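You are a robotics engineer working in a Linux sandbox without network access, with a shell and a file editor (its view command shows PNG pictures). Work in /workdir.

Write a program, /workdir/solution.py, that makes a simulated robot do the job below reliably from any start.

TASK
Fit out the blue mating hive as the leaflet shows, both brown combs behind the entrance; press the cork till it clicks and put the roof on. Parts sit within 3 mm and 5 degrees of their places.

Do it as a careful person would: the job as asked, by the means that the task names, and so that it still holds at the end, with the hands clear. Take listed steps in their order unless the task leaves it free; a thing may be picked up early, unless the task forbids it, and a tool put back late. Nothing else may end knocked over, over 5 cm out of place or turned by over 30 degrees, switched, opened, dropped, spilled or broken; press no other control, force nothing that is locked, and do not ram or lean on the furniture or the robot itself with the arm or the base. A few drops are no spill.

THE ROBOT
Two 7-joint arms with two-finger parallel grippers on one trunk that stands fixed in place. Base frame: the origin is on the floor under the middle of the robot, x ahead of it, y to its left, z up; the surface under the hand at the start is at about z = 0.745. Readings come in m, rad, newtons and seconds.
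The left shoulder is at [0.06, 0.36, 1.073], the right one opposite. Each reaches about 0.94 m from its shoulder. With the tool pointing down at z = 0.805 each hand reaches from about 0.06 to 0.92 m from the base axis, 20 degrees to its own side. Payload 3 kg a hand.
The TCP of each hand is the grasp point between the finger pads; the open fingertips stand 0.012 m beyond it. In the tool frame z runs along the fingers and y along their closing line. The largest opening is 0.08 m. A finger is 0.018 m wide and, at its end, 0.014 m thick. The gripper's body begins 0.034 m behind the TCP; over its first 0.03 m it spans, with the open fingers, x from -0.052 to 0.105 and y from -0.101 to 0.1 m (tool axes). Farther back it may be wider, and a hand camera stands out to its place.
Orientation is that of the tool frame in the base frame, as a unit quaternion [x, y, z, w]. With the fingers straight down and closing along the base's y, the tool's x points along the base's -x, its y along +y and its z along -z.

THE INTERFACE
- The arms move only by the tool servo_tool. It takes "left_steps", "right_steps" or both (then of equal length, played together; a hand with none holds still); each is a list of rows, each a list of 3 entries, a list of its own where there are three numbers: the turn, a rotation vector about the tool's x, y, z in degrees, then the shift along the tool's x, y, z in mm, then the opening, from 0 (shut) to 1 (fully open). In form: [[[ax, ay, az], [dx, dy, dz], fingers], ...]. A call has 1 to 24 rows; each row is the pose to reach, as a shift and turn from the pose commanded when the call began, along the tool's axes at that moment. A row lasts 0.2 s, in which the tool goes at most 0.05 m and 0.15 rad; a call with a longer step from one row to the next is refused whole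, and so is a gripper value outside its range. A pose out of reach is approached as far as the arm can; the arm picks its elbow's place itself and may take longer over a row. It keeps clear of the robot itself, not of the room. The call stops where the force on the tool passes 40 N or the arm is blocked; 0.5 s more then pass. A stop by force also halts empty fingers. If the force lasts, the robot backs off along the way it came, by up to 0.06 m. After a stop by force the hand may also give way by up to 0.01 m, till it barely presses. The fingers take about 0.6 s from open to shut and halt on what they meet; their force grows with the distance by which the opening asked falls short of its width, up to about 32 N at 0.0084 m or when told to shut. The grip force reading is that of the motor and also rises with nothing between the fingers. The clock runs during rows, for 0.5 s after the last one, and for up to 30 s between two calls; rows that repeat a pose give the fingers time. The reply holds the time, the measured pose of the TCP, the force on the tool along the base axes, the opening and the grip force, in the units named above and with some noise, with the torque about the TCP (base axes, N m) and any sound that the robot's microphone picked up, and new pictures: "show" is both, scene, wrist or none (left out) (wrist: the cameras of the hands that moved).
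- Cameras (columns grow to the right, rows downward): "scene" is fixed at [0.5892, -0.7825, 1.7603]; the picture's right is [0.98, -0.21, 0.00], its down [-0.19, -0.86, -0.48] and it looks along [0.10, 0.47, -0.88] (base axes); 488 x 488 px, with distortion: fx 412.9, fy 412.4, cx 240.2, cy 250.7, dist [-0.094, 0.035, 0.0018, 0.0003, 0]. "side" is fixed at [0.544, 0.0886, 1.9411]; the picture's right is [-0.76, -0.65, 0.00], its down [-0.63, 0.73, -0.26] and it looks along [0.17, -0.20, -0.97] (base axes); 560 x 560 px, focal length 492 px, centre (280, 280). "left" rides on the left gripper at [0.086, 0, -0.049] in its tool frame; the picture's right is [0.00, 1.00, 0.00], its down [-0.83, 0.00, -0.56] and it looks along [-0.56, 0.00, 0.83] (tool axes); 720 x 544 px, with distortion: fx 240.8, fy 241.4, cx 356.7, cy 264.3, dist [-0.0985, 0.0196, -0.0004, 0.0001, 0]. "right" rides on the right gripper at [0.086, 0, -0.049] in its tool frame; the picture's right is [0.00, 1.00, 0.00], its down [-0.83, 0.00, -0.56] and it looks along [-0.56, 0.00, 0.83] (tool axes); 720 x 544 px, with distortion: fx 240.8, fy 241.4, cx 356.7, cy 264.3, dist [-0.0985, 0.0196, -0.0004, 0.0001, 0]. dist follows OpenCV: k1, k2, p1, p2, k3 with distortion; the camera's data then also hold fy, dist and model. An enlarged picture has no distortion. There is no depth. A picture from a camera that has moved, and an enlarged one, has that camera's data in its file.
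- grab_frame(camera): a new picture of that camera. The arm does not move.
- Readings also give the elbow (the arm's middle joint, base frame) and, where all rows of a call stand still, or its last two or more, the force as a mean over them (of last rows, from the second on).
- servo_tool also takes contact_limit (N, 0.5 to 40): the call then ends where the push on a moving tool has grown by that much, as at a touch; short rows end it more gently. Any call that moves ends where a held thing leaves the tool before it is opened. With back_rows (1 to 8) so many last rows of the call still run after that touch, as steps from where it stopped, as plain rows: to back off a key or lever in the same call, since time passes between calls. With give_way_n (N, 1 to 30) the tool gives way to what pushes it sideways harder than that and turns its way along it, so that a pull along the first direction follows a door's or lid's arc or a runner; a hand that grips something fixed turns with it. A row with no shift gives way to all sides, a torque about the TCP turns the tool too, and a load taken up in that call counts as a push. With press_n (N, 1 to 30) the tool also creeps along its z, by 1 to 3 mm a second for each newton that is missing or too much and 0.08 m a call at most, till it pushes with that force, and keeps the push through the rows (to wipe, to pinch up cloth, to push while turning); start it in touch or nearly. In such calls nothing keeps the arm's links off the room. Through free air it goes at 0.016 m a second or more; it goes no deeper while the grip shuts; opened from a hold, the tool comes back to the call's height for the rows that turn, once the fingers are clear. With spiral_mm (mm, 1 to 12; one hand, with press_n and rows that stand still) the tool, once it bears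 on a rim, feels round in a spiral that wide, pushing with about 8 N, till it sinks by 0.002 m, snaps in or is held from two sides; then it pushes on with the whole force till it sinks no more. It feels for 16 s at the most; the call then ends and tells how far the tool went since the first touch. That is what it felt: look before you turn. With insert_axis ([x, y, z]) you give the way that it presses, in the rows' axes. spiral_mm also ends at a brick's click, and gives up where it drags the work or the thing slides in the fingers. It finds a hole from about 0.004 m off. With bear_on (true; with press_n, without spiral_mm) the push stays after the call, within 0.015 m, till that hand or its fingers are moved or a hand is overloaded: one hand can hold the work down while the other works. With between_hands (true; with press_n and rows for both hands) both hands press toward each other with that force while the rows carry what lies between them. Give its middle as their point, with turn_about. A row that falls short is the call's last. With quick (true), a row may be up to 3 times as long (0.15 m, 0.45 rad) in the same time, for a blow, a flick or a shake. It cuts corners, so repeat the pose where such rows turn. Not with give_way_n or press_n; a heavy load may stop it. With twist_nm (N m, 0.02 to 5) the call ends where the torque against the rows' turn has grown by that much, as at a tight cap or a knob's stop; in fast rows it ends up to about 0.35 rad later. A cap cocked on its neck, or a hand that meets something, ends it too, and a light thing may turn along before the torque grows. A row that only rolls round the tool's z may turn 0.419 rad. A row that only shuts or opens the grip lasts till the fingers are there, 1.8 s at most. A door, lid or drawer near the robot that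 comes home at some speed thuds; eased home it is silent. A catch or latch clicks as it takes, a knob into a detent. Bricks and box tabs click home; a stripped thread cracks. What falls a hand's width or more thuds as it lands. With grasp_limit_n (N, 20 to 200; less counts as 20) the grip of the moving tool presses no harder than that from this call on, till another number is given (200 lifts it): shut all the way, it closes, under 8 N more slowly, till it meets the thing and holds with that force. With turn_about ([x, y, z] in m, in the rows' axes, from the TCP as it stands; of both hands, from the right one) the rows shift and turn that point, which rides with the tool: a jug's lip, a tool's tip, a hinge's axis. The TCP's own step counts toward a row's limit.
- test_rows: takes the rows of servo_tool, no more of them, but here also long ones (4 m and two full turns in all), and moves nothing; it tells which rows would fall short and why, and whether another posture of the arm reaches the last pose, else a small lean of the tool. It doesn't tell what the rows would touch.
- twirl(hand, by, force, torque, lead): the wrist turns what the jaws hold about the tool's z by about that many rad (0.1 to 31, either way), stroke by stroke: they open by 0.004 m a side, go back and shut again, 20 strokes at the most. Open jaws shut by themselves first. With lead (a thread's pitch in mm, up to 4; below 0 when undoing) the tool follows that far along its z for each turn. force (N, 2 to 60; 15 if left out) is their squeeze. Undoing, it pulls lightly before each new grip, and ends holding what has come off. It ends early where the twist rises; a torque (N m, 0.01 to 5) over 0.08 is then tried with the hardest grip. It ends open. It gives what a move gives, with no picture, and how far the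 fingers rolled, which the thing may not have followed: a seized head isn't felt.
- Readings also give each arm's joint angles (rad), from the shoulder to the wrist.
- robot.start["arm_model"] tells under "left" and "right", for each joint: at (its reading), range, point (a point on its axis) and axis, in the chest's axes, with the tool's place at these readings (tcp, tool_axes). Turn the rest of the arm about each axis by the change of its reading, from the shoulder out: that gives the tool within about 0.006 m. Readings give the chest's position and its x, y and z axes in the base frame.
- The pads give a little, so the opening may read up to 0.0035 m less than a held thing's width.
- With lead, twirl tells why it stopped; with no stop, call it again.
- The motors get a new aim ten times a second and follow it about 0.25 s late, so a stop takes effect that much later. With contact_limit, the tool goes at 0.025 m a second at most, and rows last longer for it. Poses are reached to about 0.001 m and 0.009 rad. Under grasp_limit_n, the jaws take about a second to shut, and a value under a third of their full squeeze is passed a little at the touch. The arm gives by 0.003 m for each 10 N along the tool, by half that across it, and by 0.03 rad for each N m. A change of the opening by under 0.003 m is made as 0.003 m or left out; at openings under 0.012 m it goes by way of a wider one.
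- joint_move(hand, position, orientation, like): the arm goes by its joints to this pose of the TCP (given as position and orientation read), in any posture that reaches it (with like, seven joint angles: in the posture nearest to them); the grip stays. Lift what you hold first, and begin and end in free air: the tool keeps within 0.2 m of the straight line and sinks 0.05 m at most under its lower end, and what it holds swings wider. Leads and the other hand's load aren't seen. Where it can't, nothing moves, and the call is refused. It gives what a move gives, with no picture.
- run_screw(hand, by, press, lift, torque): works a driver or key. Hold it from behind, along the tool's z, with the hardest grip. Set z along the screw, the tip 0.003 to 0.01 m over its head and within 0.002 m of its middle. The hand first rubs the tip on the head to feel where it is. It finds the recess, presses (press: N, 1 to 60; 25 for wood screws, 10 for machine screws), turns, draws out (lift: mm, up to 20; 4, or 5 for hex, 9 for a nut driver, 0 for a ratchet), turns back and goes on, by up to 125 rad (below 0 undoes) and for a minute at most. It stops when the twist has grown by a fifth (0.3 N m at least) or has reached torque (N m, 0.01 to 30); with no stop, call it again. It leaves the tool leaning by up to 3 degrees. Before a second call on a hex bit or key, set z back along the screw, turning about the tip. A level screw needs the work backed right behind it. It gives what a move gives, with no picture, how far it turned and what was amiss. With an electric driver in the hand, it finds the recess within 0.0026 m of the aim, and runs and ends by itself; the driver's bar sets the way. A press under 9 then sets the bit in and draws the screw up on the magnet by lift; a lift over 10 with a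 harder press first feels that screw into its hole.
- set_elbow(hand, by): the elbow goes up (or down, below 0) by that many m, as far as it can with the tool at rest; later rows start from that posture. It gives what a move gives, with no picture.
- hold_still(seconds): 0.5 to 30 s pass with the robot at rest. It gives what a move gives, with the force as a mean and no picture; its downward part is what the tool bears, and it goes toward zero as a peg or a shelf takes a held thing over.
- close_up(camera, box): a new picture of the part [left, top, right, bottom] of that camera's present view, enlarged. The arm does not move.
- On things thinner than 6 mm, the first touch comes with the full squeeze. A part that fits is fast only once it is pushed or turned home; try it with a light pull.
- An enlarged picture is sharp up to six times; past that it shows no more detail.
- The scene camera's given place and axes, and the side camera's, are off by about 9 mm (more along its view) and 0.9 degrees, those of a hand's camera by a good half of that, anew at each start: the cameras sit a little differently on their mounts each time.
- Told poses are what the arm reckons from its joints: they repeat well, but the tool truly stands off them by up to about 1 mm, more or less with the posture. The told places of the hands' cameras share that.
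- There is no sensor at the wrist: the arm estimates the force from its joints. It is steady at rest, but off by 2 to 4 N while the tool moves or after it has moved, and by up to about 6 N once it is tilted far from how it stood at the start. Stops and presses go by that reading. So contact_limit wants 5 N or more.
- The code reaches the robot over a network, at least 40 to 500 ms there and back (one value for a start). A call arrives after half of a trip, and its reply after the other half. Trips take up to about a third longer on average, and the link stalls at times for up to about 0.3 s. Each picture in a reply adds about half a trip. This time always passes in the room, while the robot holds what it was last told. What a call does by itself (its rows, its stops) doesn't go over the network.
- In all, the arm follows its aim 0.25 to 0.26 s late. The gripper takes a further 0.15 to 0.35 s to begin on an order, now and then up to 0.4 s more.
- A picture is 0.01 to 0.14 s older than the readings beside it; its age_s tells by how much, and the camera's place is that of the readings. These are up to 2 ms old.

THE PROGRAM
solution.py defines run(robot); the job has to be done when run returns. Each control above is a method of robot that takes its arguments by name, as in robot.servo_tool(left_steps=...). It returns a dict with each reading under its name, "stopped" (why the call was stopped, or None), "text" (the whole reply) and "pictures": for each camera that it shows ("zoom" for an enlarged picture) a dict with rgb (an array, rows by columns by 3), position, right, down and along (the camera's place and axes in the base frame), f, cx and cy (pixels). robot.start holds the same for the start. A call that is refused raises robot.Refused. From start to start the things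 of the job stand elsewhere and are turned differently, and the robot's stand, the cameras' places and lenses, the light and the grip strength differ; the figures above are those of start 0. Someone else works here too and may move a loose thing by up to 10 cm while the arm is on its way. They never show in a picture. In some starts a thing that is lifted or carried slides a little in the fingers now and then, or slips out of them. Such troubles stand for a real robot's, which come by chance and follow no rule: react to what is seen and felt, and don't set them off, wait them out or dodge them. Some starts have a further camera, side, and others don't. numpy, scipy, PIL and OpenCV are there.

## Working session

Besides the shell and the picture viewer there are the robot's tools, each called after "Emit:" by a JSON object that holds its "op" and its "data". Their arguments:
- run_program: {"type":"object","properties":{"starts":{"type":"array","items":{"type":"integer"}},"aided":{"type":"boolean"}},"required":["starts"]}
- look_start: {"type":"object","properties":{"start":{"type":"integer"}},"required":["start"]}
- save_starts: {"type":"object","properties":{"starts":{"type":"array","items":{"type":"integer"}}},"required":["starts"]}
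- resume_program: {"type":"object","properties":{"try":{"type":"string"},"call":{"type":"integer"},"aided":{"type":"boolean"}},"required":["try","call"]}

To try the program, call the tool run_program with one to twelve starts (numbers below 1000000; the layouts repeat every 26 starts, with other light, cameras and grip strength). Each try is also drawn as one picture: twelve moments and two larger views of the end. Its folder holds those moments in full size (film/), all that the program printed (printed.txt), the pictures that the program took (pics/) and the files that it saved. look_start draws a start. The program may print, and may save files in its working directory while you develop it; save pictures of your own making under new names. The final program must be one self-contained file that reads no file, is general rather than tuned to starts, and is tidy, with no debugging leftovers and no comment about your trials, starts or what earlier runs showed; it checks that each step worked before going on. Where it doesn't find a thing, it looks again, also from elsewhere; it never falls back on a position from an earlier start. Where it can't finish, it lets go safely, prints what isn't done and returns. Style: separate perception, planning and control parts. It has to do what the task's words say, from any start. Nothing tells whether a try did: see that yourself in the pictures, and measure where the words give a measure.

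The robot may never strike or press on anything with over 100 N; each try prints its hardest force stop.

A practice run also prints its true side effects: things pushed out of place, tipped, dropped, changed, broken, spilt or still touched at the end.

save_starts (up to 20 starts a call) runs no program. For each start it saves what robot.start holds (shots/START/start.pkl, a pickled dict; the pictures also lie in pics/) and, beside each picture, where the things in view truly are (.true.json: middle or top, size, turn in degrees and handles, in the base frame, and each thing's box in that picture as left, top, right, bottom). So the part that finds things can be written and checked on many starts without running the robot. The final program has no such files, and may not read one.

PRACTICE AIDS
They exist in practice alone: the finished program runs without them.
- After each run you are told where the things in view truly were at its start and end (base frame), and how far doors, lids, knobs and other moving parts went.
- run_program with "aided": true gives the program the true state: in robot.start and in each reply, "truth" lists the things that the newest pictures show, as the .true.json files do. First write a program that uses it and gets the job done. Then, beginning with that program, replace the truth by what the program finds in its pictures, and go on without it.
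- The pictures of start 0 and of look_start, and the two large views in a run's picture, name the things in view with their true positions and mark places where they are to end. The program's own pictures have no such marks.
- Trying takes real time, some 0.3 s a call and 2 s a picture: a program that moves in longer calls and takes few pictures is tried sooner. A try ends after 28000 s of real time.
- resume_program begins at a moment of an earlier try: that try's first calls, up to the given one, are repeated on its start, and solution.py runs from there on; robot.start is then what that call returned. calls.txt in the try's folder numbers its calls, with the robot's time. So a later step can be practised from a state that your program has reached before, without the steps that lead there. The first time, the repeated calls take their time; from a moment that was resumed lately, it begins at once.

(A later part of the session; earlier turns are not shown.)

View /workdir/v/m.png

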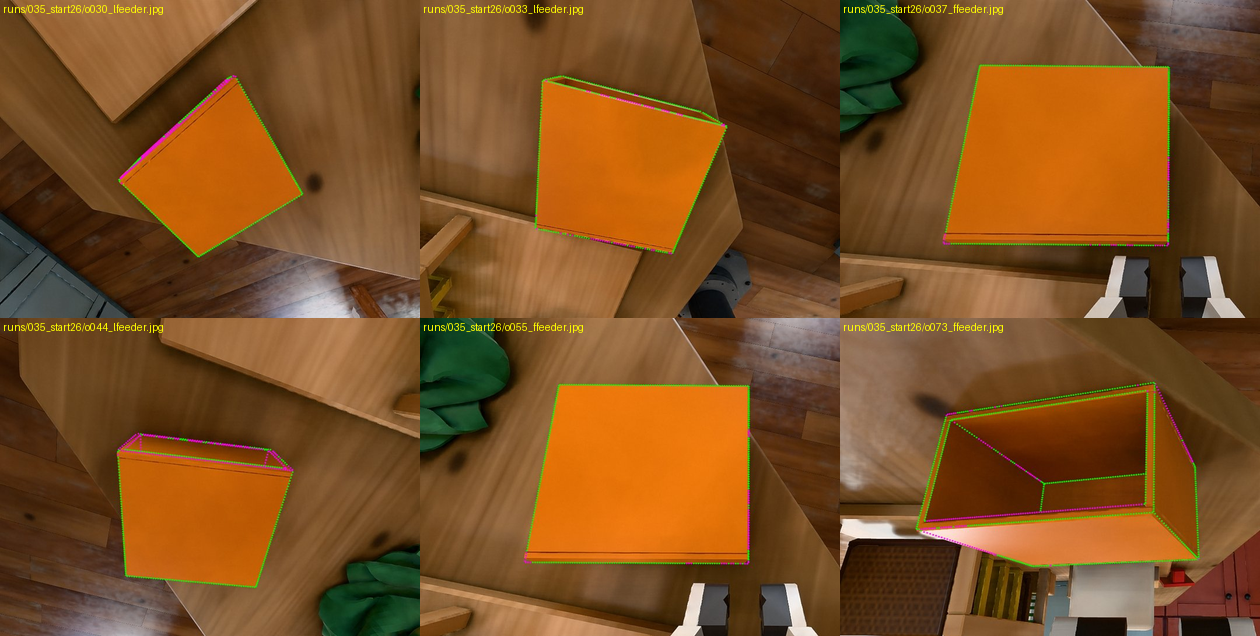

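```bash
cd /workdir; wc -l src/*; cat src/e_world.py
```

```text
   235 src/a_geometry.py
   259 src/b_models.py
   285 src/c_fitting.py
   268 src/d_finding.py
   265 src/e_world.py
   133 src/f_kinematics.py
   173 src/g1_room.py
   210 src/g2_grasps.py
   149 src/g3_pushes.py
   226 src/g4_tight.py
   135 src/h_arm.py
   197 src/i_mover.py
   193 src/j_skills.py
   181 src/k_job.py
  2909 total
# ======================================================================================
# Perception, part 3: keeping track of the things
# ======================================================================================

HIVE_TOP = TABLE + KINDS["hive"].solid.high[2]
FAIR_SUPPORT, GOOD_SUPPORT = 0.38, 0.62
LEAST_WORTH = 40                # with fewer pixels of edge in view, a thing counts as hidden


class World:
    """What is known to stand on the table."""

    def __init__(self):
        self.bodies = {}
        self.bases = {}         # for each part that sits in another: that one
        self.unsure = set()     # things that may no longer be where they were seen
        self.table = None       # the sides of an area that is surely table top

    def __getitem__(self, name):
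        return self.bodies[name]

    def riders(self, name):
        return [part for rider, base in self.bases.items() if base == name for part in (rider, *self.riders(rider))]

    def root(self, name):
        return self.root(self.bases[name]) if name in self.bases else name

    def without(self, *names):
        return [body for name, body in self.bodies.items() if name not in names]

    def put(self, name, at):
        """Note a thing's pose; what sits in it goes along."""
        if name in self.bodies:
            change = at @ inverse(self[name].pose)
            for rider in self.riders(name):
                self.bodies[rider] = body_of(rider, change @ self[rider].pose)
        self.bodies[name] = body_of(name, at)

    def copy(self):
        twin = World()
        twin.bodies, twin.bases, twin.table = dict(self.bodies), dict(self.bases), self.table
        return twin

    def mark_table(self):
        """Take the area between the large things, as they stand now, for table top."""
        points = [body.corners if KINDS[name].on_table else body.middle
                  for name, body in self.bodies.items() if KINDS[name].on_table or KINDS[name].lid]
        self.table = ConvexHull(np.vstack(points)[:, :2]).equations

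    def overhang(self, points):
        """How far each point lies outside the known table top."""
        return (points[..., :2] @ self.table[:, :2].T + self.table[:, 2]).max(-1)

    def table_spots(self):
        grid = np.array(list(itertools.product(*map(np.arange, *WORK_AREA, [15 * MM] * 2), [TABLE])))
        return grid[self.overhang(grid) < -10 * MM]

    def take(self, name):
        self.bases.pop(name, None)
        return self.bodies.pop(name)

    def goal(self, where):
        return self[where.base].pose @ where.seat if where.base else where.seat

    def stands(self, name):
        return STANDS.get(KINDS[name], []) if "frame board" in self.bodies else []

    def near_its_place(self, name):
        where = LEAFLET.get(name)
        if not where or not {name, where.base} <= self.bodies.keys():
            return False
        return norm((self[name].middle - self[name].at(self.goal(where)).middle)[:2]) < 30 * MM

    @property
    def ceiling(self):
        """The height above which the way is free."""
        return max([HIVE_TOP, *(body.corners[:, 2].max() for body in self.bodies.values())])


def leeway_of(name):
    """How far a thing may stand off the pose noted for it, in a close look."""
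    return doubt(4, 1, 0.3, 3) if KINDS[name].on_table else doubt(4, 2, 3, 4)


def locate(world, name, views, strictness=1.0):
    """Look for a thing in its place and its stands, then anywhere in the views; notes it and gives its support."""
    if world.near_its_place(name) and sits(world, name, LEAFLET[name], views, FAIR_SUPPORT):
        return GOOD_SUPPORT
    others, stands = world.without(name, *world.riders(name)), [world.goal(stand) for stand in world.stands(name)]
    best = best_fit(name, stands, views, others, doubt(3, 1.5, 3, 3))
    if not best or best.support < GOOD_SUPPORT:
        found = recognise(name, views, others, [world[name].pose] if name in world.bodies else [])
        if not best or best.support < FAIR_SUPPORT or (found and found.support > best.support + 0.1 and not alike(
                name, found.body.pose, best.body.pose, 10 * MM, 30 * DEG)):
            best = found
    if not best or best.support < strictness * KINDS[name].least_support:
        return 0.0
    world.put(name, best.body.pose)
    world.bases.pop(name, None)
    if any(alike(name, best.body.pose, stand, 8 * MM) for stand in stands):
        world.bases[name] = "frame board"
    if name in LEAFLET and LEAFLET[name].base in world.bodies and is_down(world[name], world.goal(LEAFLET[name])):
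        world.bases[name] = LEAFLET[name].base
    return best.support


def follow(world, name, views):
    """Whether a thing may still stand where it was noted; if it shows there, its pose is made more exact."""
    at = world[name].pose
    expected = upright(*at[:2, 3], TABLE, yaw_of(at)) if KINDS[name].on_table else at
    near = Estimate(body_of(name, expected), leeway_of(name))
    fit([near], views, world.without(name), (6, 4, 2, 1, 0.6, 0.5))
    if near.expected_worth < LEAST_WORTH:
        return True
    if near.support < GOOD_SUPPORT and world.root(name) in (name, "frame board"):
        far = recognise(name, views, world.without(name, *world.riders(name)))
        if far and far.support > max(near.support + 0.1, KINDS[name].least_support) and not alike(
                name, far.body.pose, near.body.pose, 8 * MM):
            world.put(name, far.body.pose)
            return False
    if near.support >= FAIR_SUPPORT:
        world.put(name, near.body.pose)
    return near.support >= FAIR_SUPPORT


def fit_with_play(body, views, others):
    """The pose of a part that lies level in its seat, a millimetre or two off the given pose."""
    fits = [Estimate(body.at(body.pose @ shift(x * MM, y * MM)), doubt(1.5, 0.05, 0.05, 1.5))
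            for x, y in ((0, 0), (2, 0), (-2, 0), (0, 2), (0, -2))]
    for estimate in fits:
        fit([estimate], views, others, (2, 1.5, 1, 0.6, 0.5))
    return max(fits, key=lambda estimate: estimate.found_worth)


def follow_base(world, name, views):
    """Like follow, for a thing that others go into and that may itself sit, with some play, in the hive."""
    root = world.root(name)
    if not follow(world, root, views):
        return False
    if name != root:
        estimate = fit_with_play(world[name], views, world.without(name))
        if estimate.support >= FAIR_SUPPORT:
            world.put(name, estimate.body.pose)
    return True


def support_in(view, body):
    estimate = Estimate(body, doubt(0.1, 0.1, 0.1, 0.1))
    fit([estimate], [view], (), (0.6,))
    return estimate.support


def agree(mount, sightings):
    """Set a mount so that its views show one upright thing; each comes with the thing's pose in its camera's axes."""
    def misfit(values):
        mount.error, back = values[:6] * mount.doubt, inverse(upright(*values[6:8] * MM, TABLE, values[8] * DEG))
        offs = [back @ view.camera @ seen for view, seen in sightings]
        return np.concatenate([values[:6], *(np.r_[off[:3, 3] / MM, rotvec(off) / (0.3 * DEG)] for off in offs)])

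    starts = [view.told @ seen for view, seen in sightings]
    best = min((least_squares(misfit, np.r_[np.zeros(6), at[:2, 3] / MM, yaw_of(at) / DEG], loss="cauchy", f_scale=3)
                for at in starts), key=lambda result: result.cost).x
    mount.error = best[:6] * mount.doubt
    return upright(*best[6:8] * MM, TABLE, best[8] * DEG)


def fit_mount(mount, hive, near_views, far_views):
    """Set a camera's mount from its views of the hive; gives the hive as they show it, or None if they don't."""
    mount.error, sightings = np.zeros(6), []
    for view in near_views:
        guesses = [hive.pose, *interleaved(edge_guesses(KINDS["hive"], [view], ()))]
        found = best_fit("hive", guesses, [view], (), doubt(20, 8, 1.5, 10))
        if found.support > FAIR_SUPPORT:
            sightings.append((view, inverse(view.told) @ found.body.pose))
    if not sightings or len(near_views) < 2:
        return None
    estimate, results = Estimate(hive.at(agree(mount, sightings)), doubt(15, 0.05, 0.02, 5)), []
    for views in (near_views, near_views + far_views):
        for _ in range(2):
            fit([estimate], views, (), (5, 3, 2, 1.2, 0.7, 0.6), [mount], 300)
        results.append((min(support_in(view, estimate.body) for view in near_views), estimate.body.pose, mount.error))
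    support, at, mount.error = results[int(results[1][0] > 0.9 * results[0][0])]
    if support < 0.5:
        mount.error = np.zeros(6)
        return None
    return hive.at(at)


def pin(view, body, others):
    """Move a view's camera a little, so that it agrees with a body's noted pose; tells whether it then does."""
    view.told, view.mount = view.camera, Mount([1.5 * MM] * 3, 0.25 * DEG)
    estimate = Estimate(body, doubt(0.02, 0.02, 0.01, 0.01))
    fit([estimate], [view], others, (5, 3, 2, 1, 0.7, 0.6), [view.mount])
    return estimate.support >= FAIR_SUPPORT


def fit_load(load, tool, views, others):
    """The pose of the part in the fingers, where it may have slid or swung about their closing line."""
    leeway = np.array([2 * MM, 0.5 * MM, 2.5 * MM, 1 * DEG, 4 * DEG, 1 * DEG])
    in_hand, estimates = inverse(tool) @ load.pose, []
    for swing, slide in itertools.product((0, -8, 8, -18, 18, -30, 30), (0, 7)):
        guess = moved(tool @ pose(rot(EY, swing * DEG)) @ in_hand, -EZ * slide * MM)
        estimates.append(Estimate(load.at(guess), leeway, tool[:3, :3], inverse(in_hand)[:3, 3]))
        fit(estimates[-1:], views, others, (5, 3, 2, 1, 0.6, 0.4))
        if estimates[0].support > GOOD_SUPPORT:
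            break
    best = max(estimates, key=lambda estimate: estimate.found_worth * estimate.support)
    return best if best.support > estimates[0].support + 0.1 else estimates[0]


def is_down(body, seat):
    """Whether a part has gone all the way down into a seat, whose walls then hold it in place."""
    level = abs((body.middle - body.at(seat).middle)[2]) < 2.2 * MM
    plumb = abs(body.pose[:3, 2] @ seat[:3, 2]) > np.cos(4 * DEG)
    return level and plumb and alike(body.name, body.pose, seat, 8 * MM, 9 * DEG)


def fit_pale_top(body, views, walls):
    """The pose of a pale part between darker walls, where its edges are soft, from the patch that its top makes."""
    solid = body.solid
    spans = [np.arange(-half - 4 * MM, half + 4.3 * MM, 0.7 * MM) for half in solid.high[:2]]
    grid = np.array(list(itertools.product(*spans, [solid.high[2] - 1.5 * MM])))
    points, pale, seen = apply(body.pose, grid), np.zeros(len(grid)), np.zeros(len(grid))
    for view in views:
        pixels, ways = view.project(points), np.linalg.norm(points - view.camera[:3, 3], axis=1)
        shown = view.inside(pixels) & (view.hits(pixels, walls[0], walls[1:])[0] > ways + 1 * MM)
        if shown.any():
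            rgb = view.sample(view.smooth, pixels[shown])
            white = max(np.percentile(rgb.min(1), 70), 0.45 * np.percentile(rgb.max(1), 70), 1)
            pale[shown] += ramp(rgb.min(1) / white, 0.15, 0.45)
            seen += shown

    def change(values):
        return upright(*values[:2] * MM, 0, values[2] * DEG)

    def patch(values):
        return seen * ramp(solid.gaps(apply(inverse(change(values)), grid), 1 * MM), 0.8 * MM, -0.6 * MM)
    best = least_squares(lambda values: np.r_[patch(values) - pale, 0.3 * values], np.zeros(3)).x
    common, either = np.minimum(patch(best), pale).sum(), np.maximum(patch(best), pale).sum() + 1
    return Estimate(body.at(body.pose @ change(best)), doubt(1, 0, 0, 1), expected_worth=either / 10,
                    found_worth=either / 10 * (common / either) ** 5)


def fit_seated(world, name, where, views):
    """The pose of a part that was let go at a place: in its seat, unless it is plainly higher up or aslant."""
    seat, middle, others = world.goal(where), KINDS[name].solid.centre, world.without(name)
    seated = (fit_pale_top if where.roomy else fit_with_play)(body_of(name, seat), views, others)
    guesses = [moved(seat, EZ * height) for height in (0, 6 * MM, 13 * MM, where.entry)]
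    guesses += [moved(seat, EZ * 6 * MM) @ pose(rot(axis, angle * DEG), middle) @ shift(*-middle)
                for axis in (EX, EY) for angle in (-14, 14)]
    caught = best_fit(name, guesses, views, others, doubt(4, 4, 6, 6))
    return caught if caught and caught.support > max(seated.support + 0.1, FAIR_SUPPORT) else seated


def sits(world, name, where, views, least_support):
    """Whether a part that was let go at a place has gone down into it; notes its pose if it shows there."""
    follow_base(world, where.base, views)
    estimate = fit_seated(world, name, where, views)
    if estimate.support <= least_support and colour_share(estimate.body, views, world.without(), 0.7) <= 0.5:
        return False
    world.put(name, estimate.body.pose)
    world.bases.pop(name, None)
    if is_down(estimate.body, world.goal(where)):
        world.bases[name] = where.base
    return name in world.bases
```

```bash
cd /workdir; cat src/i_mover.py
```

```text
# ======================================================================================
# Control, part 2: moving about, and taking the pictures that perception needs
# ======================================================================================

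SURVEY_SPOTS = {"left": ((0.85, 0.28), (0.74, 0.05)), "right": ((0.74, -0.15), (0.85, -0.4), (0.74, -0.6))}
SURVEY_ORDER = ("hive", "frame board", "feeder", "fondant", "gate", "cell holder", "cork", "excluder",
                "yellow frame 1", "yellow frame 2", "yellow frame 3", "brown comb 1", "brown comb 2",
                "roof", "inner cover", "roof board")


class Mover:
    """Takes one arm at a time over the table; the other one waits at its side."""

    def __init__(self, robot, world):
        self.world = world
        self.arms = [Arm(robot, side) for side in ("left", "right")]

    def other(self, arm):
        return self.arms[arm is self.arms[0]]

    def over(self, arm, tool):
        return at_least(tool, safe_level(arm, [tool], self.world.ceiling))

    def rise(self, arm):
        goal = self.over(arm, arm.aim)
        if distance(arm.aim, goal) > 1 * MM:
            arm.move(line(arm.aim, goal))

    def fly(self, arm, goal):
        way = arm.chain.sweep(arm.aim, goal)
        level = safe_level(arm, [way(share) for share in np.linspace(0, 1, 9)], self.world.ceiling)
        stops = [arm.aim, at_least(arm.aim, level), at_least(goal, level), goal]
        stretches = [(start, end) for start, end in zip(stops, stops[1:]) if not np.allclose(start, end, atol=1e-4)]
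        arm.move([row for stretch in stretches for row in eased(arm.chain.sweep(*stretch), 0.6 if arm.held else 1)])

    def park(self, arm):
        if arm.contorted:
            swing = 2 * arm.held.solid.radius if arm.held else 0
            arm.play(line(arm.aim, at_least(arm.aim, self.world.ceiling + max(swing + 0.09, 0.21))))
            arm.unwind(at_least(parking_pose(arm), arm.aim[2, 3]))
        if distance(arm.aim, parking_pose(arm)) > 10 * MM:
            self.fly(arm, parking_pose(arm))

    def travel(self, arm, goal):
        """To this pose, or to above it where it lies among the things."""
        for _ in range(2):
            if in_the_way(self.other(arm), arm.aim, goal):
                self.park(self.other(arm))
            if arm.contorted:
                self.park(arm)
            self.fly(arm, self.over(arm, goal))
            if arm.held or not arm.contorted:
                break

    def lower(self, arm, goal):
        """Across to above this pose, then down to it."""
        self.grope(arm, [at_least(goal, arm.aim[2, 3]), goal], 5 * MM)

    def grope(self, arm, stops, stride):
        """Through these poses by feel."""
        if arm.feel([row for start, end in zip([arm.aim, *stops], stops) for row in creep(start, end, stride)]):
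            raise Setback(f"the {arm.side} hand touched something on its way down")

    def nearest(self, point):
        """The arm to look at a point with."""
        return min(self.arms, key=lambda arm: (arm.blind, arm.chain.span(point)))


class Scout:
    """Looks for things with the hand cameras."""

    def __init__(self, mover):
        self.mover, self.world = mover, mover.world

    def snap(self, arm, target, heading, height, points=None, margin=12 * MM, **wishes):
        """A list with one view of the target, or with none if the arm can't get one."""
        tool = viewpoint(arm, target, heading, height, self.world.ceiling, **wishes)
        if tool is None:
            return []
        self.mover.travel(arm, tool)
        return [arm.look(points, margin)]

    def overview(self, heading=0.0):
        """Views of the whole table."""
        return [view for arm in self.mover.arms for spot in SURVEY_SPOTS[arm.side]
                for view in self.snap(self.mover.other(arm) if arm.blind else arm, np.r_[spot, TABLE], heading, 0.36)]

    def circle(self, arm, body, turns, height, margin=12 * MM, slant=0.4):
        """Views of a thing from several sides."""
        top = np.r_[body.middle[:2], body.corners[:, 2].max()]
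        relief = Relief(self.world.without(body.name, *self.world.riders(body.name)))
        return [view for turn in turns for view in self.snap(
            arm, top, arm.chain.bearing(top) + turn * DEG, height, body.corners, margin, relief=relief, slant=slant)]

    def calibrate(self, arm, far_views):
        """Learn how the camera sits on the hand, from the hive seen from three sides; tells whether it worked."""
        views = self.circle(arm, self.world["hive"], (-65, 0, 65), 0.18)
        hive = fit_mount(arm.mount, self.world["hive"], views, [view for view in far_views if view.mount is arm.mount])
        if hive:
            self.world.put("hive", hive.pose)
        return hive is not None

    def survey(self):
        """Find the hive, set up both cameras on it, and note where everything else is."""
        waiting, views = self.mover.arms[::-1], []
        for heading in (0, 0, 70 * DEG, -70 * DEG):
            views = self.overview(heading)
            hive = recognise("hive", views, ())
            if hive and hive.support > FAIR_SUPPORT / 2:
                self.world.put("hive", hive.body.pose)
                waiting = list(itertools.dropwhile(lambda arm: self.calibrate(arm, views), waiting))
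                if not waiting and distance(hive.body.pose, self.world["hive"].pose) < 25 * MM:
                    break
        if waiting:
            raise Setback("the hive was not found")
        for name in SURVEY_ORDER[1:]:
            locate(self.world, name, views)
        self.world.mark_table()

    def inspect(self, name):
        """A close look from several sides at a thing that is roughly known; tells whether it is there."""
        body = self.world[name]
        arm, views = self.mover.nearest(body.middle), []
        for turns, margin, slant in (((-45, 45), 40, 0.4), ((-120, 0, 120), 40, 0.95), ((-90, 90, 170), 110, 0.4)):
            views += self.circle(arm, self.world[name], turns, 0.11 + body.solid.radius * 0.6, margin * MM, slant)
            support = locate(self.world, name, views)
            if support > 0.45 and (len(views) > 2 or tilt_of(self.world[name].pose) < 15 * DEG):
                break
        return support > 0

    def find(self, name):
        """Look for a thing where it was last, then all over the table from one side after another."""
        found = name in self.world.bodies and self.inspect(name)
        for heading in (0, 70 * DEG, -70 * DEG):
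            if not found:
                views = self.overview(heading)
                for other in SURVEY_ORDER:
                    if other != name and other in self.world.bodies and other not in self.world.bases:
                        follow(self.world, other, views)
                found = locate(self.world, name, views, 0.6) and self.inspect(name)
        if not found:
            raise Setback(f"the {name} was not found")
        self.world.unsure.discard(name)

    def confirm(self, name, views):
        if not follow_base(self.world, name, views):
            self.lose(self.world.root(name))

    def lose(self, *names):
        self.world.unsure.update(names)
        raise Setback(f"the {names[0]} is not where it was")

    def measure(self, arm, name):
        """Make a thing's pose exact, as this arm reckons it."""
        self.confirm(name, self.circle(arm, self.world[name], (-35, 35), 0.17))

    def sight(self, arm, name):
        """Check from where the arm stands that a thing hasn't moved."""
        if not follow(self.world, name, [arm.look(self.world[name].corners, 30 * MM)]):
            self.lose(name, self.world.root(name))

    def check_seat(self, arm, name, where):
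        """Look at a part that was let go at a place, in doubt also from two sides, and note whether it sits there."""
        world, body = self.world, self.world[name]
        views = [arm.look(body.corners, 30 * MM)]
        world.unsure.discard(name)
        if not sits(world, name, where, views, 0.5):
            views += self.circle(arm, body, (-45, 45), 0.1 + 0.4 * body.solid.radius, 30 * MM)
            if not sits(world, name, where, views, FAIR_SUPPORT):
                world.unsure.add(name)

    def side_view(self, arm, root):
        """A list with a view, by the idle arm, of the part in this arm's hand and the thing below it; or with none."""
        other, load = self.mover.other(arm), arm.load
        if not watches(other.aim, load.middle):
            tool = watching_pose(other, load.middle, arm.tool[:3, 1], self.world.ceiling)
            if tool is None:
                return []
            self.mover.fly(other, tool)
        view = other.look(np.vstack([load.corners, self.world[root].corners]), 5 * MM)
        view.robot_parts += arm.parts
        if pin(view, self.world[root], self.world.without()):
            return [view]
        return self.lose(root) if arm.blind else []

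    def take_aim(self, arm, where):
        """Measure where the base stands and how the part, now above its seat, sits in the fingers."""
        world, load = self.world, arm.load
        views = [arm.look(np.vstack([load.corners, load.at(world.goal(where)).corners]), 20 * MM)]
        if where.base:
            if not arm.blind:
                self.confirm(where.base, views)
            views += self.side_view(arm, world.root(where.base))
        found = fit_load(arm.load, arm.tool, views, world.without())
        if found.expected_worth > LEAST_WORTH and found.support < 0.7 * FAIR_SUPPORT:
            raise Setback(f"the {load.name} does not show in the fingers as it was taken")
        arm.held = load.at(inverse(arm.tool) @ found.body.pose)
```

```bash
cd /workdir; cat src/j_skills.py src/k_job.py
```

```text
# ======================================================================================
# Control, part 3: picking, inserting, pressing and dragging
# ======================================================================================

SIDESTEPS = np.array([(0, 0, 0), (0, 0, 0), (0.8, 0.8, 0), (-0.8, -0.8, 0), (0.8, -0.8, 0), (-0.8, 0.8, 0)]) * MM
PUSHES = (20, 30)   # N


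class Hands:
    def __init__(self, scout):
        self.scout, self.mover, self.world = scout, scout.mover, scout.world

    def grip(self, arm, name, start, grasp):
        """Shut the jaws on a thing; start is the twin of its pose that the grasp refers to."""
        world = self.world
        hold = inverse(world[name].pose) @ start @ grasp.hold
        arm.opening = grasp.opening
        self.mover.travel(arm, start @ grasp.hold @ shift(z=-grasp.standoff))
        self.scout.sight(arm, name)
        world.unsure.add(name)
        self.mover.lower(arm, arm.aim_for(world[name].pose @ hold) @ shift(z=-grasp.standoff))
        self.scout.sight(arm, name)
        tool = arm.aim_for(world[name].pose @ hold)
        self.mover.grope(arm, [tool @ shift(z=-grasp.standoff), tool], 3.5 * MM)
        arm.set_fingers(0, grasp_limit_n=min(KINDS[name].squeeze, grasp.squeeze))
        arm.held, arm.grasp = body_of(name, inverse(grasp.hold)), grasp
        if not arm.holding:
            self.let_go(arm)
            raise Setback(f"the jaws missed the {name}")
        world.unsure.discard(name)

    def let_go(self, arm):
        arm.held = None
        arm.set_fingers(max(arm.grasp.opening, arm.width + 4 * MM))
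        back = arm.aim @ shift(z=-STANDOFF)
        arm.move(creep(arm.aim, back, 8 * MM) + line(back, self.mover.over(arm, moved(back, EZ * 45 * MM))))

    def pick(self, name, leg):
        arm = leg.arm
        self.grip(arm, name, leg.start, leg.grasp)
        self.world.take(name)
        loose = moved(arm.aim, EZ * 20 * MM)
        arm.move(creep(arm.aim, loose, 5 * MM) + line(loose, self.mover.over(arm, loose)))

    def slide(self, name, leg):
        """Take a thing by its wall and slide it over the table to the leg's place."""
        arm, world = leg.arm, self.world
        self.grip(arm, name, leg.start, leg.grasp)
        hold = inverse(world[name].pose) @ arm.aim
        try:
            arm.feel([at @ hold for at in creep(world[name].pose, leg.where.seat, 5 * MM)], 20)
        finally:
            world.put(name, arm.tool @ inverse(hold))
            world.unsure.add(name)
            self.let_go(arm)

    def draw_out(self, name, leg):
        """Take a part out of a tight spot and set it down in the open."""
        arm = leg.arm
        self.grip(arm, name, leg.start, leg.grasp)
        self.world.take(name)
        arm.feel(creep(arm.aim, arm.aim @ shift(z=-leg.grasp.standoff), 4 * MM), 12)
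        if not arm.holding:
            raise Setback(f"the {name} slipped from the fingers")
        self.put_aside(arm)

    def put_aside(self, arm):
        """Set the part in the hand down on a roomy spot of the table."""
        name = arm.held.name
        tool = plan_setting_down(Planner(self.world, self.mover.arms, name, LEAFLET[name]), arm)
        self.mover.travel(arm, tool)
        arm.feel(creep(arm.aim, tool, 4 * MM))
        self.world.put(name, arm.load.pose)
        self.world.unsure.add(name)
        self.let_go(arm)

    def tool_for(self, arm, where, height):
        """The tool's pose that has the part this far above its seat."""
        return moved(self.world.goal(where) @ inverse(arm.held.pose), EZ * height)

    def line_up(self, arm, where, height):
        """Bring the part to this height above its seat, and measure there how the two stand."""
        goal = self.tool_for(arm, where, height)
        if where.base:
            goal = moved(goal, self.world[where.base].pose[:3, :3] @ where.wide)
        if distance(goal, arm.aim) > 0.2 * MM:
            self.mover.lower(arm, goal)
        self.scout.take_aim(arm, where)

    def release_height(self, arm, where):
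        """How far above the seat the fingers have room to open."""
        relief = Relief(self.world.without())
        rise = float(relief.gripper_rise(self.tool_for(arm, where, 0)[None], arm.grasp.opening, 1)[0])
        if rise > where.drop + 3 * MM:
            raise Setback(f"the {arm.held.name} has shifted in the fingers")
        return rise + 1 * MM if rise > 1 * MM else max(rise, 0.4 * MM)

    def deliver(self, leg):
        """Carry the part in the hand to the leg's place, put it in and let go."""
        arm, where, name = leg.arm, leg.where, leg.arm.held.name
        self.mover.travel(arm, self.tool_for(arm, where, where.entry + 20 * MM))
        clear = HIVE_TOP + 12 * MM - body_of(name, self.world.goal(where)).corners[:, 2].min()
        if clear > where.entry + 25 * MM:
            self.line_up(arm, where, clear)
        for sidestep in SIDESTEPS:
            self.line_up(arm, where, max(where.entry, self.release_height(arm, where)) + 6 * MM)
            if self.insert(arm, where, sidestep):
                self.world.put(name, self.world.goal(where))
                self.let_go(arm)
                return
        if where.base:
            self.world.unsure.add(self.world.root(where.base))
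        raise Setback(f"the {name} did not go in")

    def insert(self, arm, where, sidestep):
        """One straight way down to the seat; tells whether the part got there or fell, and draws it back if not."""
        rise = self.release_height(arm, where)
        heights = np.unique(np.maximum([where.entry + 4 * MM, where.entry - 6 * MM, rise + 4 * MM, rise], rise))[::-1]
        stops = [moved(arm.aim_for(self.tool_for(arm, where, height)), sidestep) for height in heights]
        arm.move(creep(arm.aim, stops[0], 2 * MM) + stops[:1])
        rows = []
        for start, end in zip(stops, stops[1:]):
            rows += creep(start, end, 1.5 * MM if start is stops[0] or end is stops[-1] else 5 * MM)
        arm.feel(rows)
        if not arm.holding or arm.tool[2, 3] - stops[-1][2, 3] < (2.5 if where.base else 8) * MM:
            return True
        arm.move(creep(arm.aim, at_least(arm.aim, stops[0][2, 3] + 2 * MM), 4 * MM))
        return False

    def touch(self, arm, tool, name):
        """Set the shut fingertips on a thing, as at this pose; tells whether they met it."""
        arm.opening, hold = 0, inverse(self.world[name].pose) @ tool
        self.mover.travel(arm, tool)
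        self.scout.sight(arm, self.world.root(name))
        tool = pose(tool[:3, :3], (self.world[name].pose @ hold)[:3, 3])
        self.mover.lower(arm, moved(tool, EZ * 6 * MM))
        return arm.feel(creep(arm.aim, moved(tool, -EZ * 11 * MM), 1.2 * MM), 6)

    def press(self, name):
        """Press a part down into its seat with the shut fingertips."""
        body = self.world[name]
        top = np.r_[body.middle[:2], body.corners[:, 2].max()]
        arm, tool = fingertip_pose(self.mover.arms, Relief(self.world.without()), top)
        if self.touch(arm, tool, name):
            for force in PUSHES:
                if not arm.clicked:
                    arm.bear_down([arm.aim] * 6, force)
            if not arm.clicked:
                arm.feel(creep(arm.aim, moved(arm.aim, -EZ * 6 * MM), 0.4 * MM), 8)
            arm.ease_off()
        self.mover.rise(arm)

    def stroke(self, arm, tool, name, way, force):
        """Draw a thing along this way with the shut fingertips pressed on its top, as at this pose."""
        if self.touch(arm, tool, name):
            self.world.unsure.add(name)
            for share in (0, 0.5, 0.5) if norm(way) > 20 * MM else (0, 1):
                rows = creep(arm.aim, moved(arm.aim, share * way), min(norm(way) / 5, 3 * MM))
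                arm.bear_down(rows + rows[-1:] * 2, force)
            self.world.put(name, moved(self.world[name].pose, way))
            arm.ease_off()
        self.mover.rise(arm)

    def drag(self, name):
        """Draw a thing to a handier place; tells whether a hand can get at it to do so."""
        plan = plan_drag(self.world, self.mover.arms, name)
        if plan:
            arm, tool, way = plan
            self.stroke(arm, tool, name, way, 8)
            self.world.unsure.add(name)
        return plan is not None

    def shove(self, name, shove):
        """Push a thing along the table with the side of the fingers."""
        arm, start = shove.arm, shove.tool @ shift(z=-DRAW)
        arm.opening = shove.opening
        self.mover.travel(arm, start)
        self.scout.sight(arm, name)
        self.world.unsure.add(name)
        self.mover.lower(arm, arm.aim_for(start))
        self.mover.grope(arm, [arm.aim_for(shove.tool)], 3.5 * MM)
        arm.feel(creep(arm.aim, moved(arm.aim, shove.way), 3 * MM))
        self.world.put(name, moved(self.world[name].pose, (arm.tool - shove.tool)[:3, 3] * (1, 1, 0)))
        free = moved(arm.aim, -3 * MM * unit(shove.way))
        arm.move([free] + creep(free, free @ shift(z=-DRAW), 8 * MM))
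        self.mover.rise(arm)

    def centre(self, name):
        """Slide a part toward the middle of its seat."""
        spot, way = plan_centring(self.world, name)
        arm, tool = fingertip_pose(self.mover.arms, Relief(self.world.without()), spot + way / 2)
        self.stroke(arm, moved(tool, -way / 2), name, way, 5)
        self.scout.check_seat(arm, name, LEAFLET[name])
# ======================================================================================
# The job: the leaflet's steps, each one checked
# ======================================================================================

MOST_TRIES = 16
MOST_NUDGES = 4


class Job:
    def __init__(self, robot):
        self.world = World()
        self.mover = Mover(robot, self.world)
        self.scout = Scout(self.mover)
        self.hands = Hands(self.scout)
        self.done = []
        self.failed = []        # grasps that came to nothing
        self.fumbles = 0        # setbacks with the present grip
        self.nudges = 0

    @property
    def loaded_arm(self):
        return next((arm for arm in self.mover.arms if arm.held), None)

    def refresh(self, name):
        """Find again whatever may have moved, and the part that is needed next."""
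        world = self.world
        if name not in world.bodies and not self.loaded_arm:
            world.unsure.add(name)
        for other in SURVEY_ORDER:
            if other in world.unsure:
                self.scout.find(other)

    def make_room(self):
        """Slide the hive to where the arms can do the rest of the job better; tells whether there is such a place."""
        leg = plan_hive_move(self.world, self.mover.arms, self.failed)
        if leg:
            self.failed.append(leg.grasp)
            self.hands.slide("hive", leg)
        return leg is not None

    def dig_out(self, name):
        """Draw, drag or push a part out of a tight spot, or lift away what hems it in; tells whether it can."""
        world, arms = self.world, self.mover.arms
        leg = plan_drawing_out(world, arms, name, self.failed)
        doubtful = leg is None or leg.cost > SURE_DRAW
        if doubtful and KINDS[name].solid.radius > 45 * MM and self.hands.drag(name):
            return True
        if doubtful and (shove := plan_shove(world, arms, name, self.failed)):
            self.failed.append(Grasp(inverse(world[name].pose) @ shove.tool, 0, 0))
            self.hands.shove(name, shove)
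        elif doubtful and (clearing := plan_clearing(world, arms, name, self.failed)):
            self.hands.pick(*clearing)
            self.hands.put_aside(clearing[1].arm)
        elif leg:
            self.failed.append(leg.grasp)
            self.hands.draw_out(name, leg)
        else:
            return False
        return True

    def unblock(self, name, planner):
        """Move a part that no grasp can take to its place, or else the hive."""
        world = self.world
        loose = name not in world.bases and not KINDS[name].lid and np.isfinite(planner.endings.min())
        far = way_into_reach(self.mover.arms, world[name])[1].any()
        if (loose and self.dig_out(name)) or (far and self.hands.drag(name)):
            return
        if world.near_its_place(name):
            self.hands.press(name)
            world.unsure.add(name)
        elif not (self.make_room() or self.hands.drag(name)):
            world.unsure.add(name)
            raise Setback("no hand can get at it")

    def carry(self, name):
        """Bring a part one leg nearer to its place."""
        planner, arm = Planner(self.world, self.mover.arms, name, LEAFLET[name]), self.loaded_arm
        if arm and (arm.held.name != name or (self.fumbles >= 2 and KINDS[name].rests)):
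            return self.hands.put_aside(arm)
        leg = planner.from_hand(arm) if arm else planner.from_table(self.failed)
        if leg is None:
            return self.hands.put_aside(arm) if arm else self.unblock(name, planner)
        if not arm:
            if KINDS[name].lid:
                self.scout.measure(leg.arm, "hive")
            self.failed.append(leg.grasp)
            self.fumbles = 0
            self.hands.pick(name, leg)
        self.hands.deliver(leg)
        self.failed.clear()
        if leg.where.base:
            self.scout.check_seat(leg.arm, name, leg.where)
        else:
            self.world.unsure.add(name)

    def recover(self):
        """After a setback: note a part that was lost, and draw the hands up."""
        for arm in self.mover.arms:
            if arm.held and not arm.holding:
                self.world.put(arm.held.name, set_down(arm.held.solid, arm.load.pose, TABLE + BOARD))
                self.world.unsure.add(arm.held.name)
                arm.held = None
            self.fumbles += arm.held is not None
            self.mover.rise(arm)

    def is_seated(self, name):
        return self.world.bases.get(name) == LEAFLET[name].base and name not in self.world.unsure

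    def is_done(self, name):
        if not self.is_seated(name):
            return False
        if LEAFLET[name].roomy:
            return self.nudges >= MOST_NUDGES or plan_centring(self.world, name) is None
        return name != "cork" or any(arm.clicked for arm in self.mover.arms)

    def bring_home(self, name):
        """Centre a seated part that has play, or press it in."""
        if LEAFLET[name].roomy:
            self.nudges += 1
            self.hands.centre(name)
        else:
            self.hands.press(name)

    def step(self, name):
        """Tells whether the part came to sit in its place."""
        if name in self.world.bodies and name not in self.world.bases and tilt_of(self.world[name].pose) > 15 * DEG:
            self.world.unsure.add(name)
        for arm in self.mover.arms:
            arm.clicked = False
        for _ in range(MOST_TRIES):
            try:
                self.refresh(name)
                if not self.is_seated(name):
                    self.carry(name)
                elif not self.is_done(name):
                    self.bring_home(name)
            except Setback as setback:
                print(f"{name}: {setback}")
                self.recover()
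            if self.is_done(name):
                return True
        return False

    def prepare(self):
        """See to it that the hive stands well."""
        for _ in range(MOST_TRIES):
            try:
                self.refresh("hive")
                self.make_room()
                return
            except Setback as setback:
                print(f"hive: {setback}")
                self.recover()

    def run(self):
        self.scout.survey()
        self.prepare()
        for name in LEAFLET:
            if not self.step(name):
                break
            self.done.append(name)

    def finish(self):
        for arm in self.mover.arms:
            try:
                if arm.held:
                    self.hands.put_aside(arm)
                self.mover.park(arm)
            except Setback as setback:
                print(setback)
        missing = [name for name in LEAFLET if name not in self.done]
        print("Not done: " + ", ".join(missing) if missing else "The hive is fitted out.")


def run(robot):
    job = Job(robot)
    try:
        job.run()
    except Setback as setback:
        print(f"Stopped: {setback}")
    job.finish()
```

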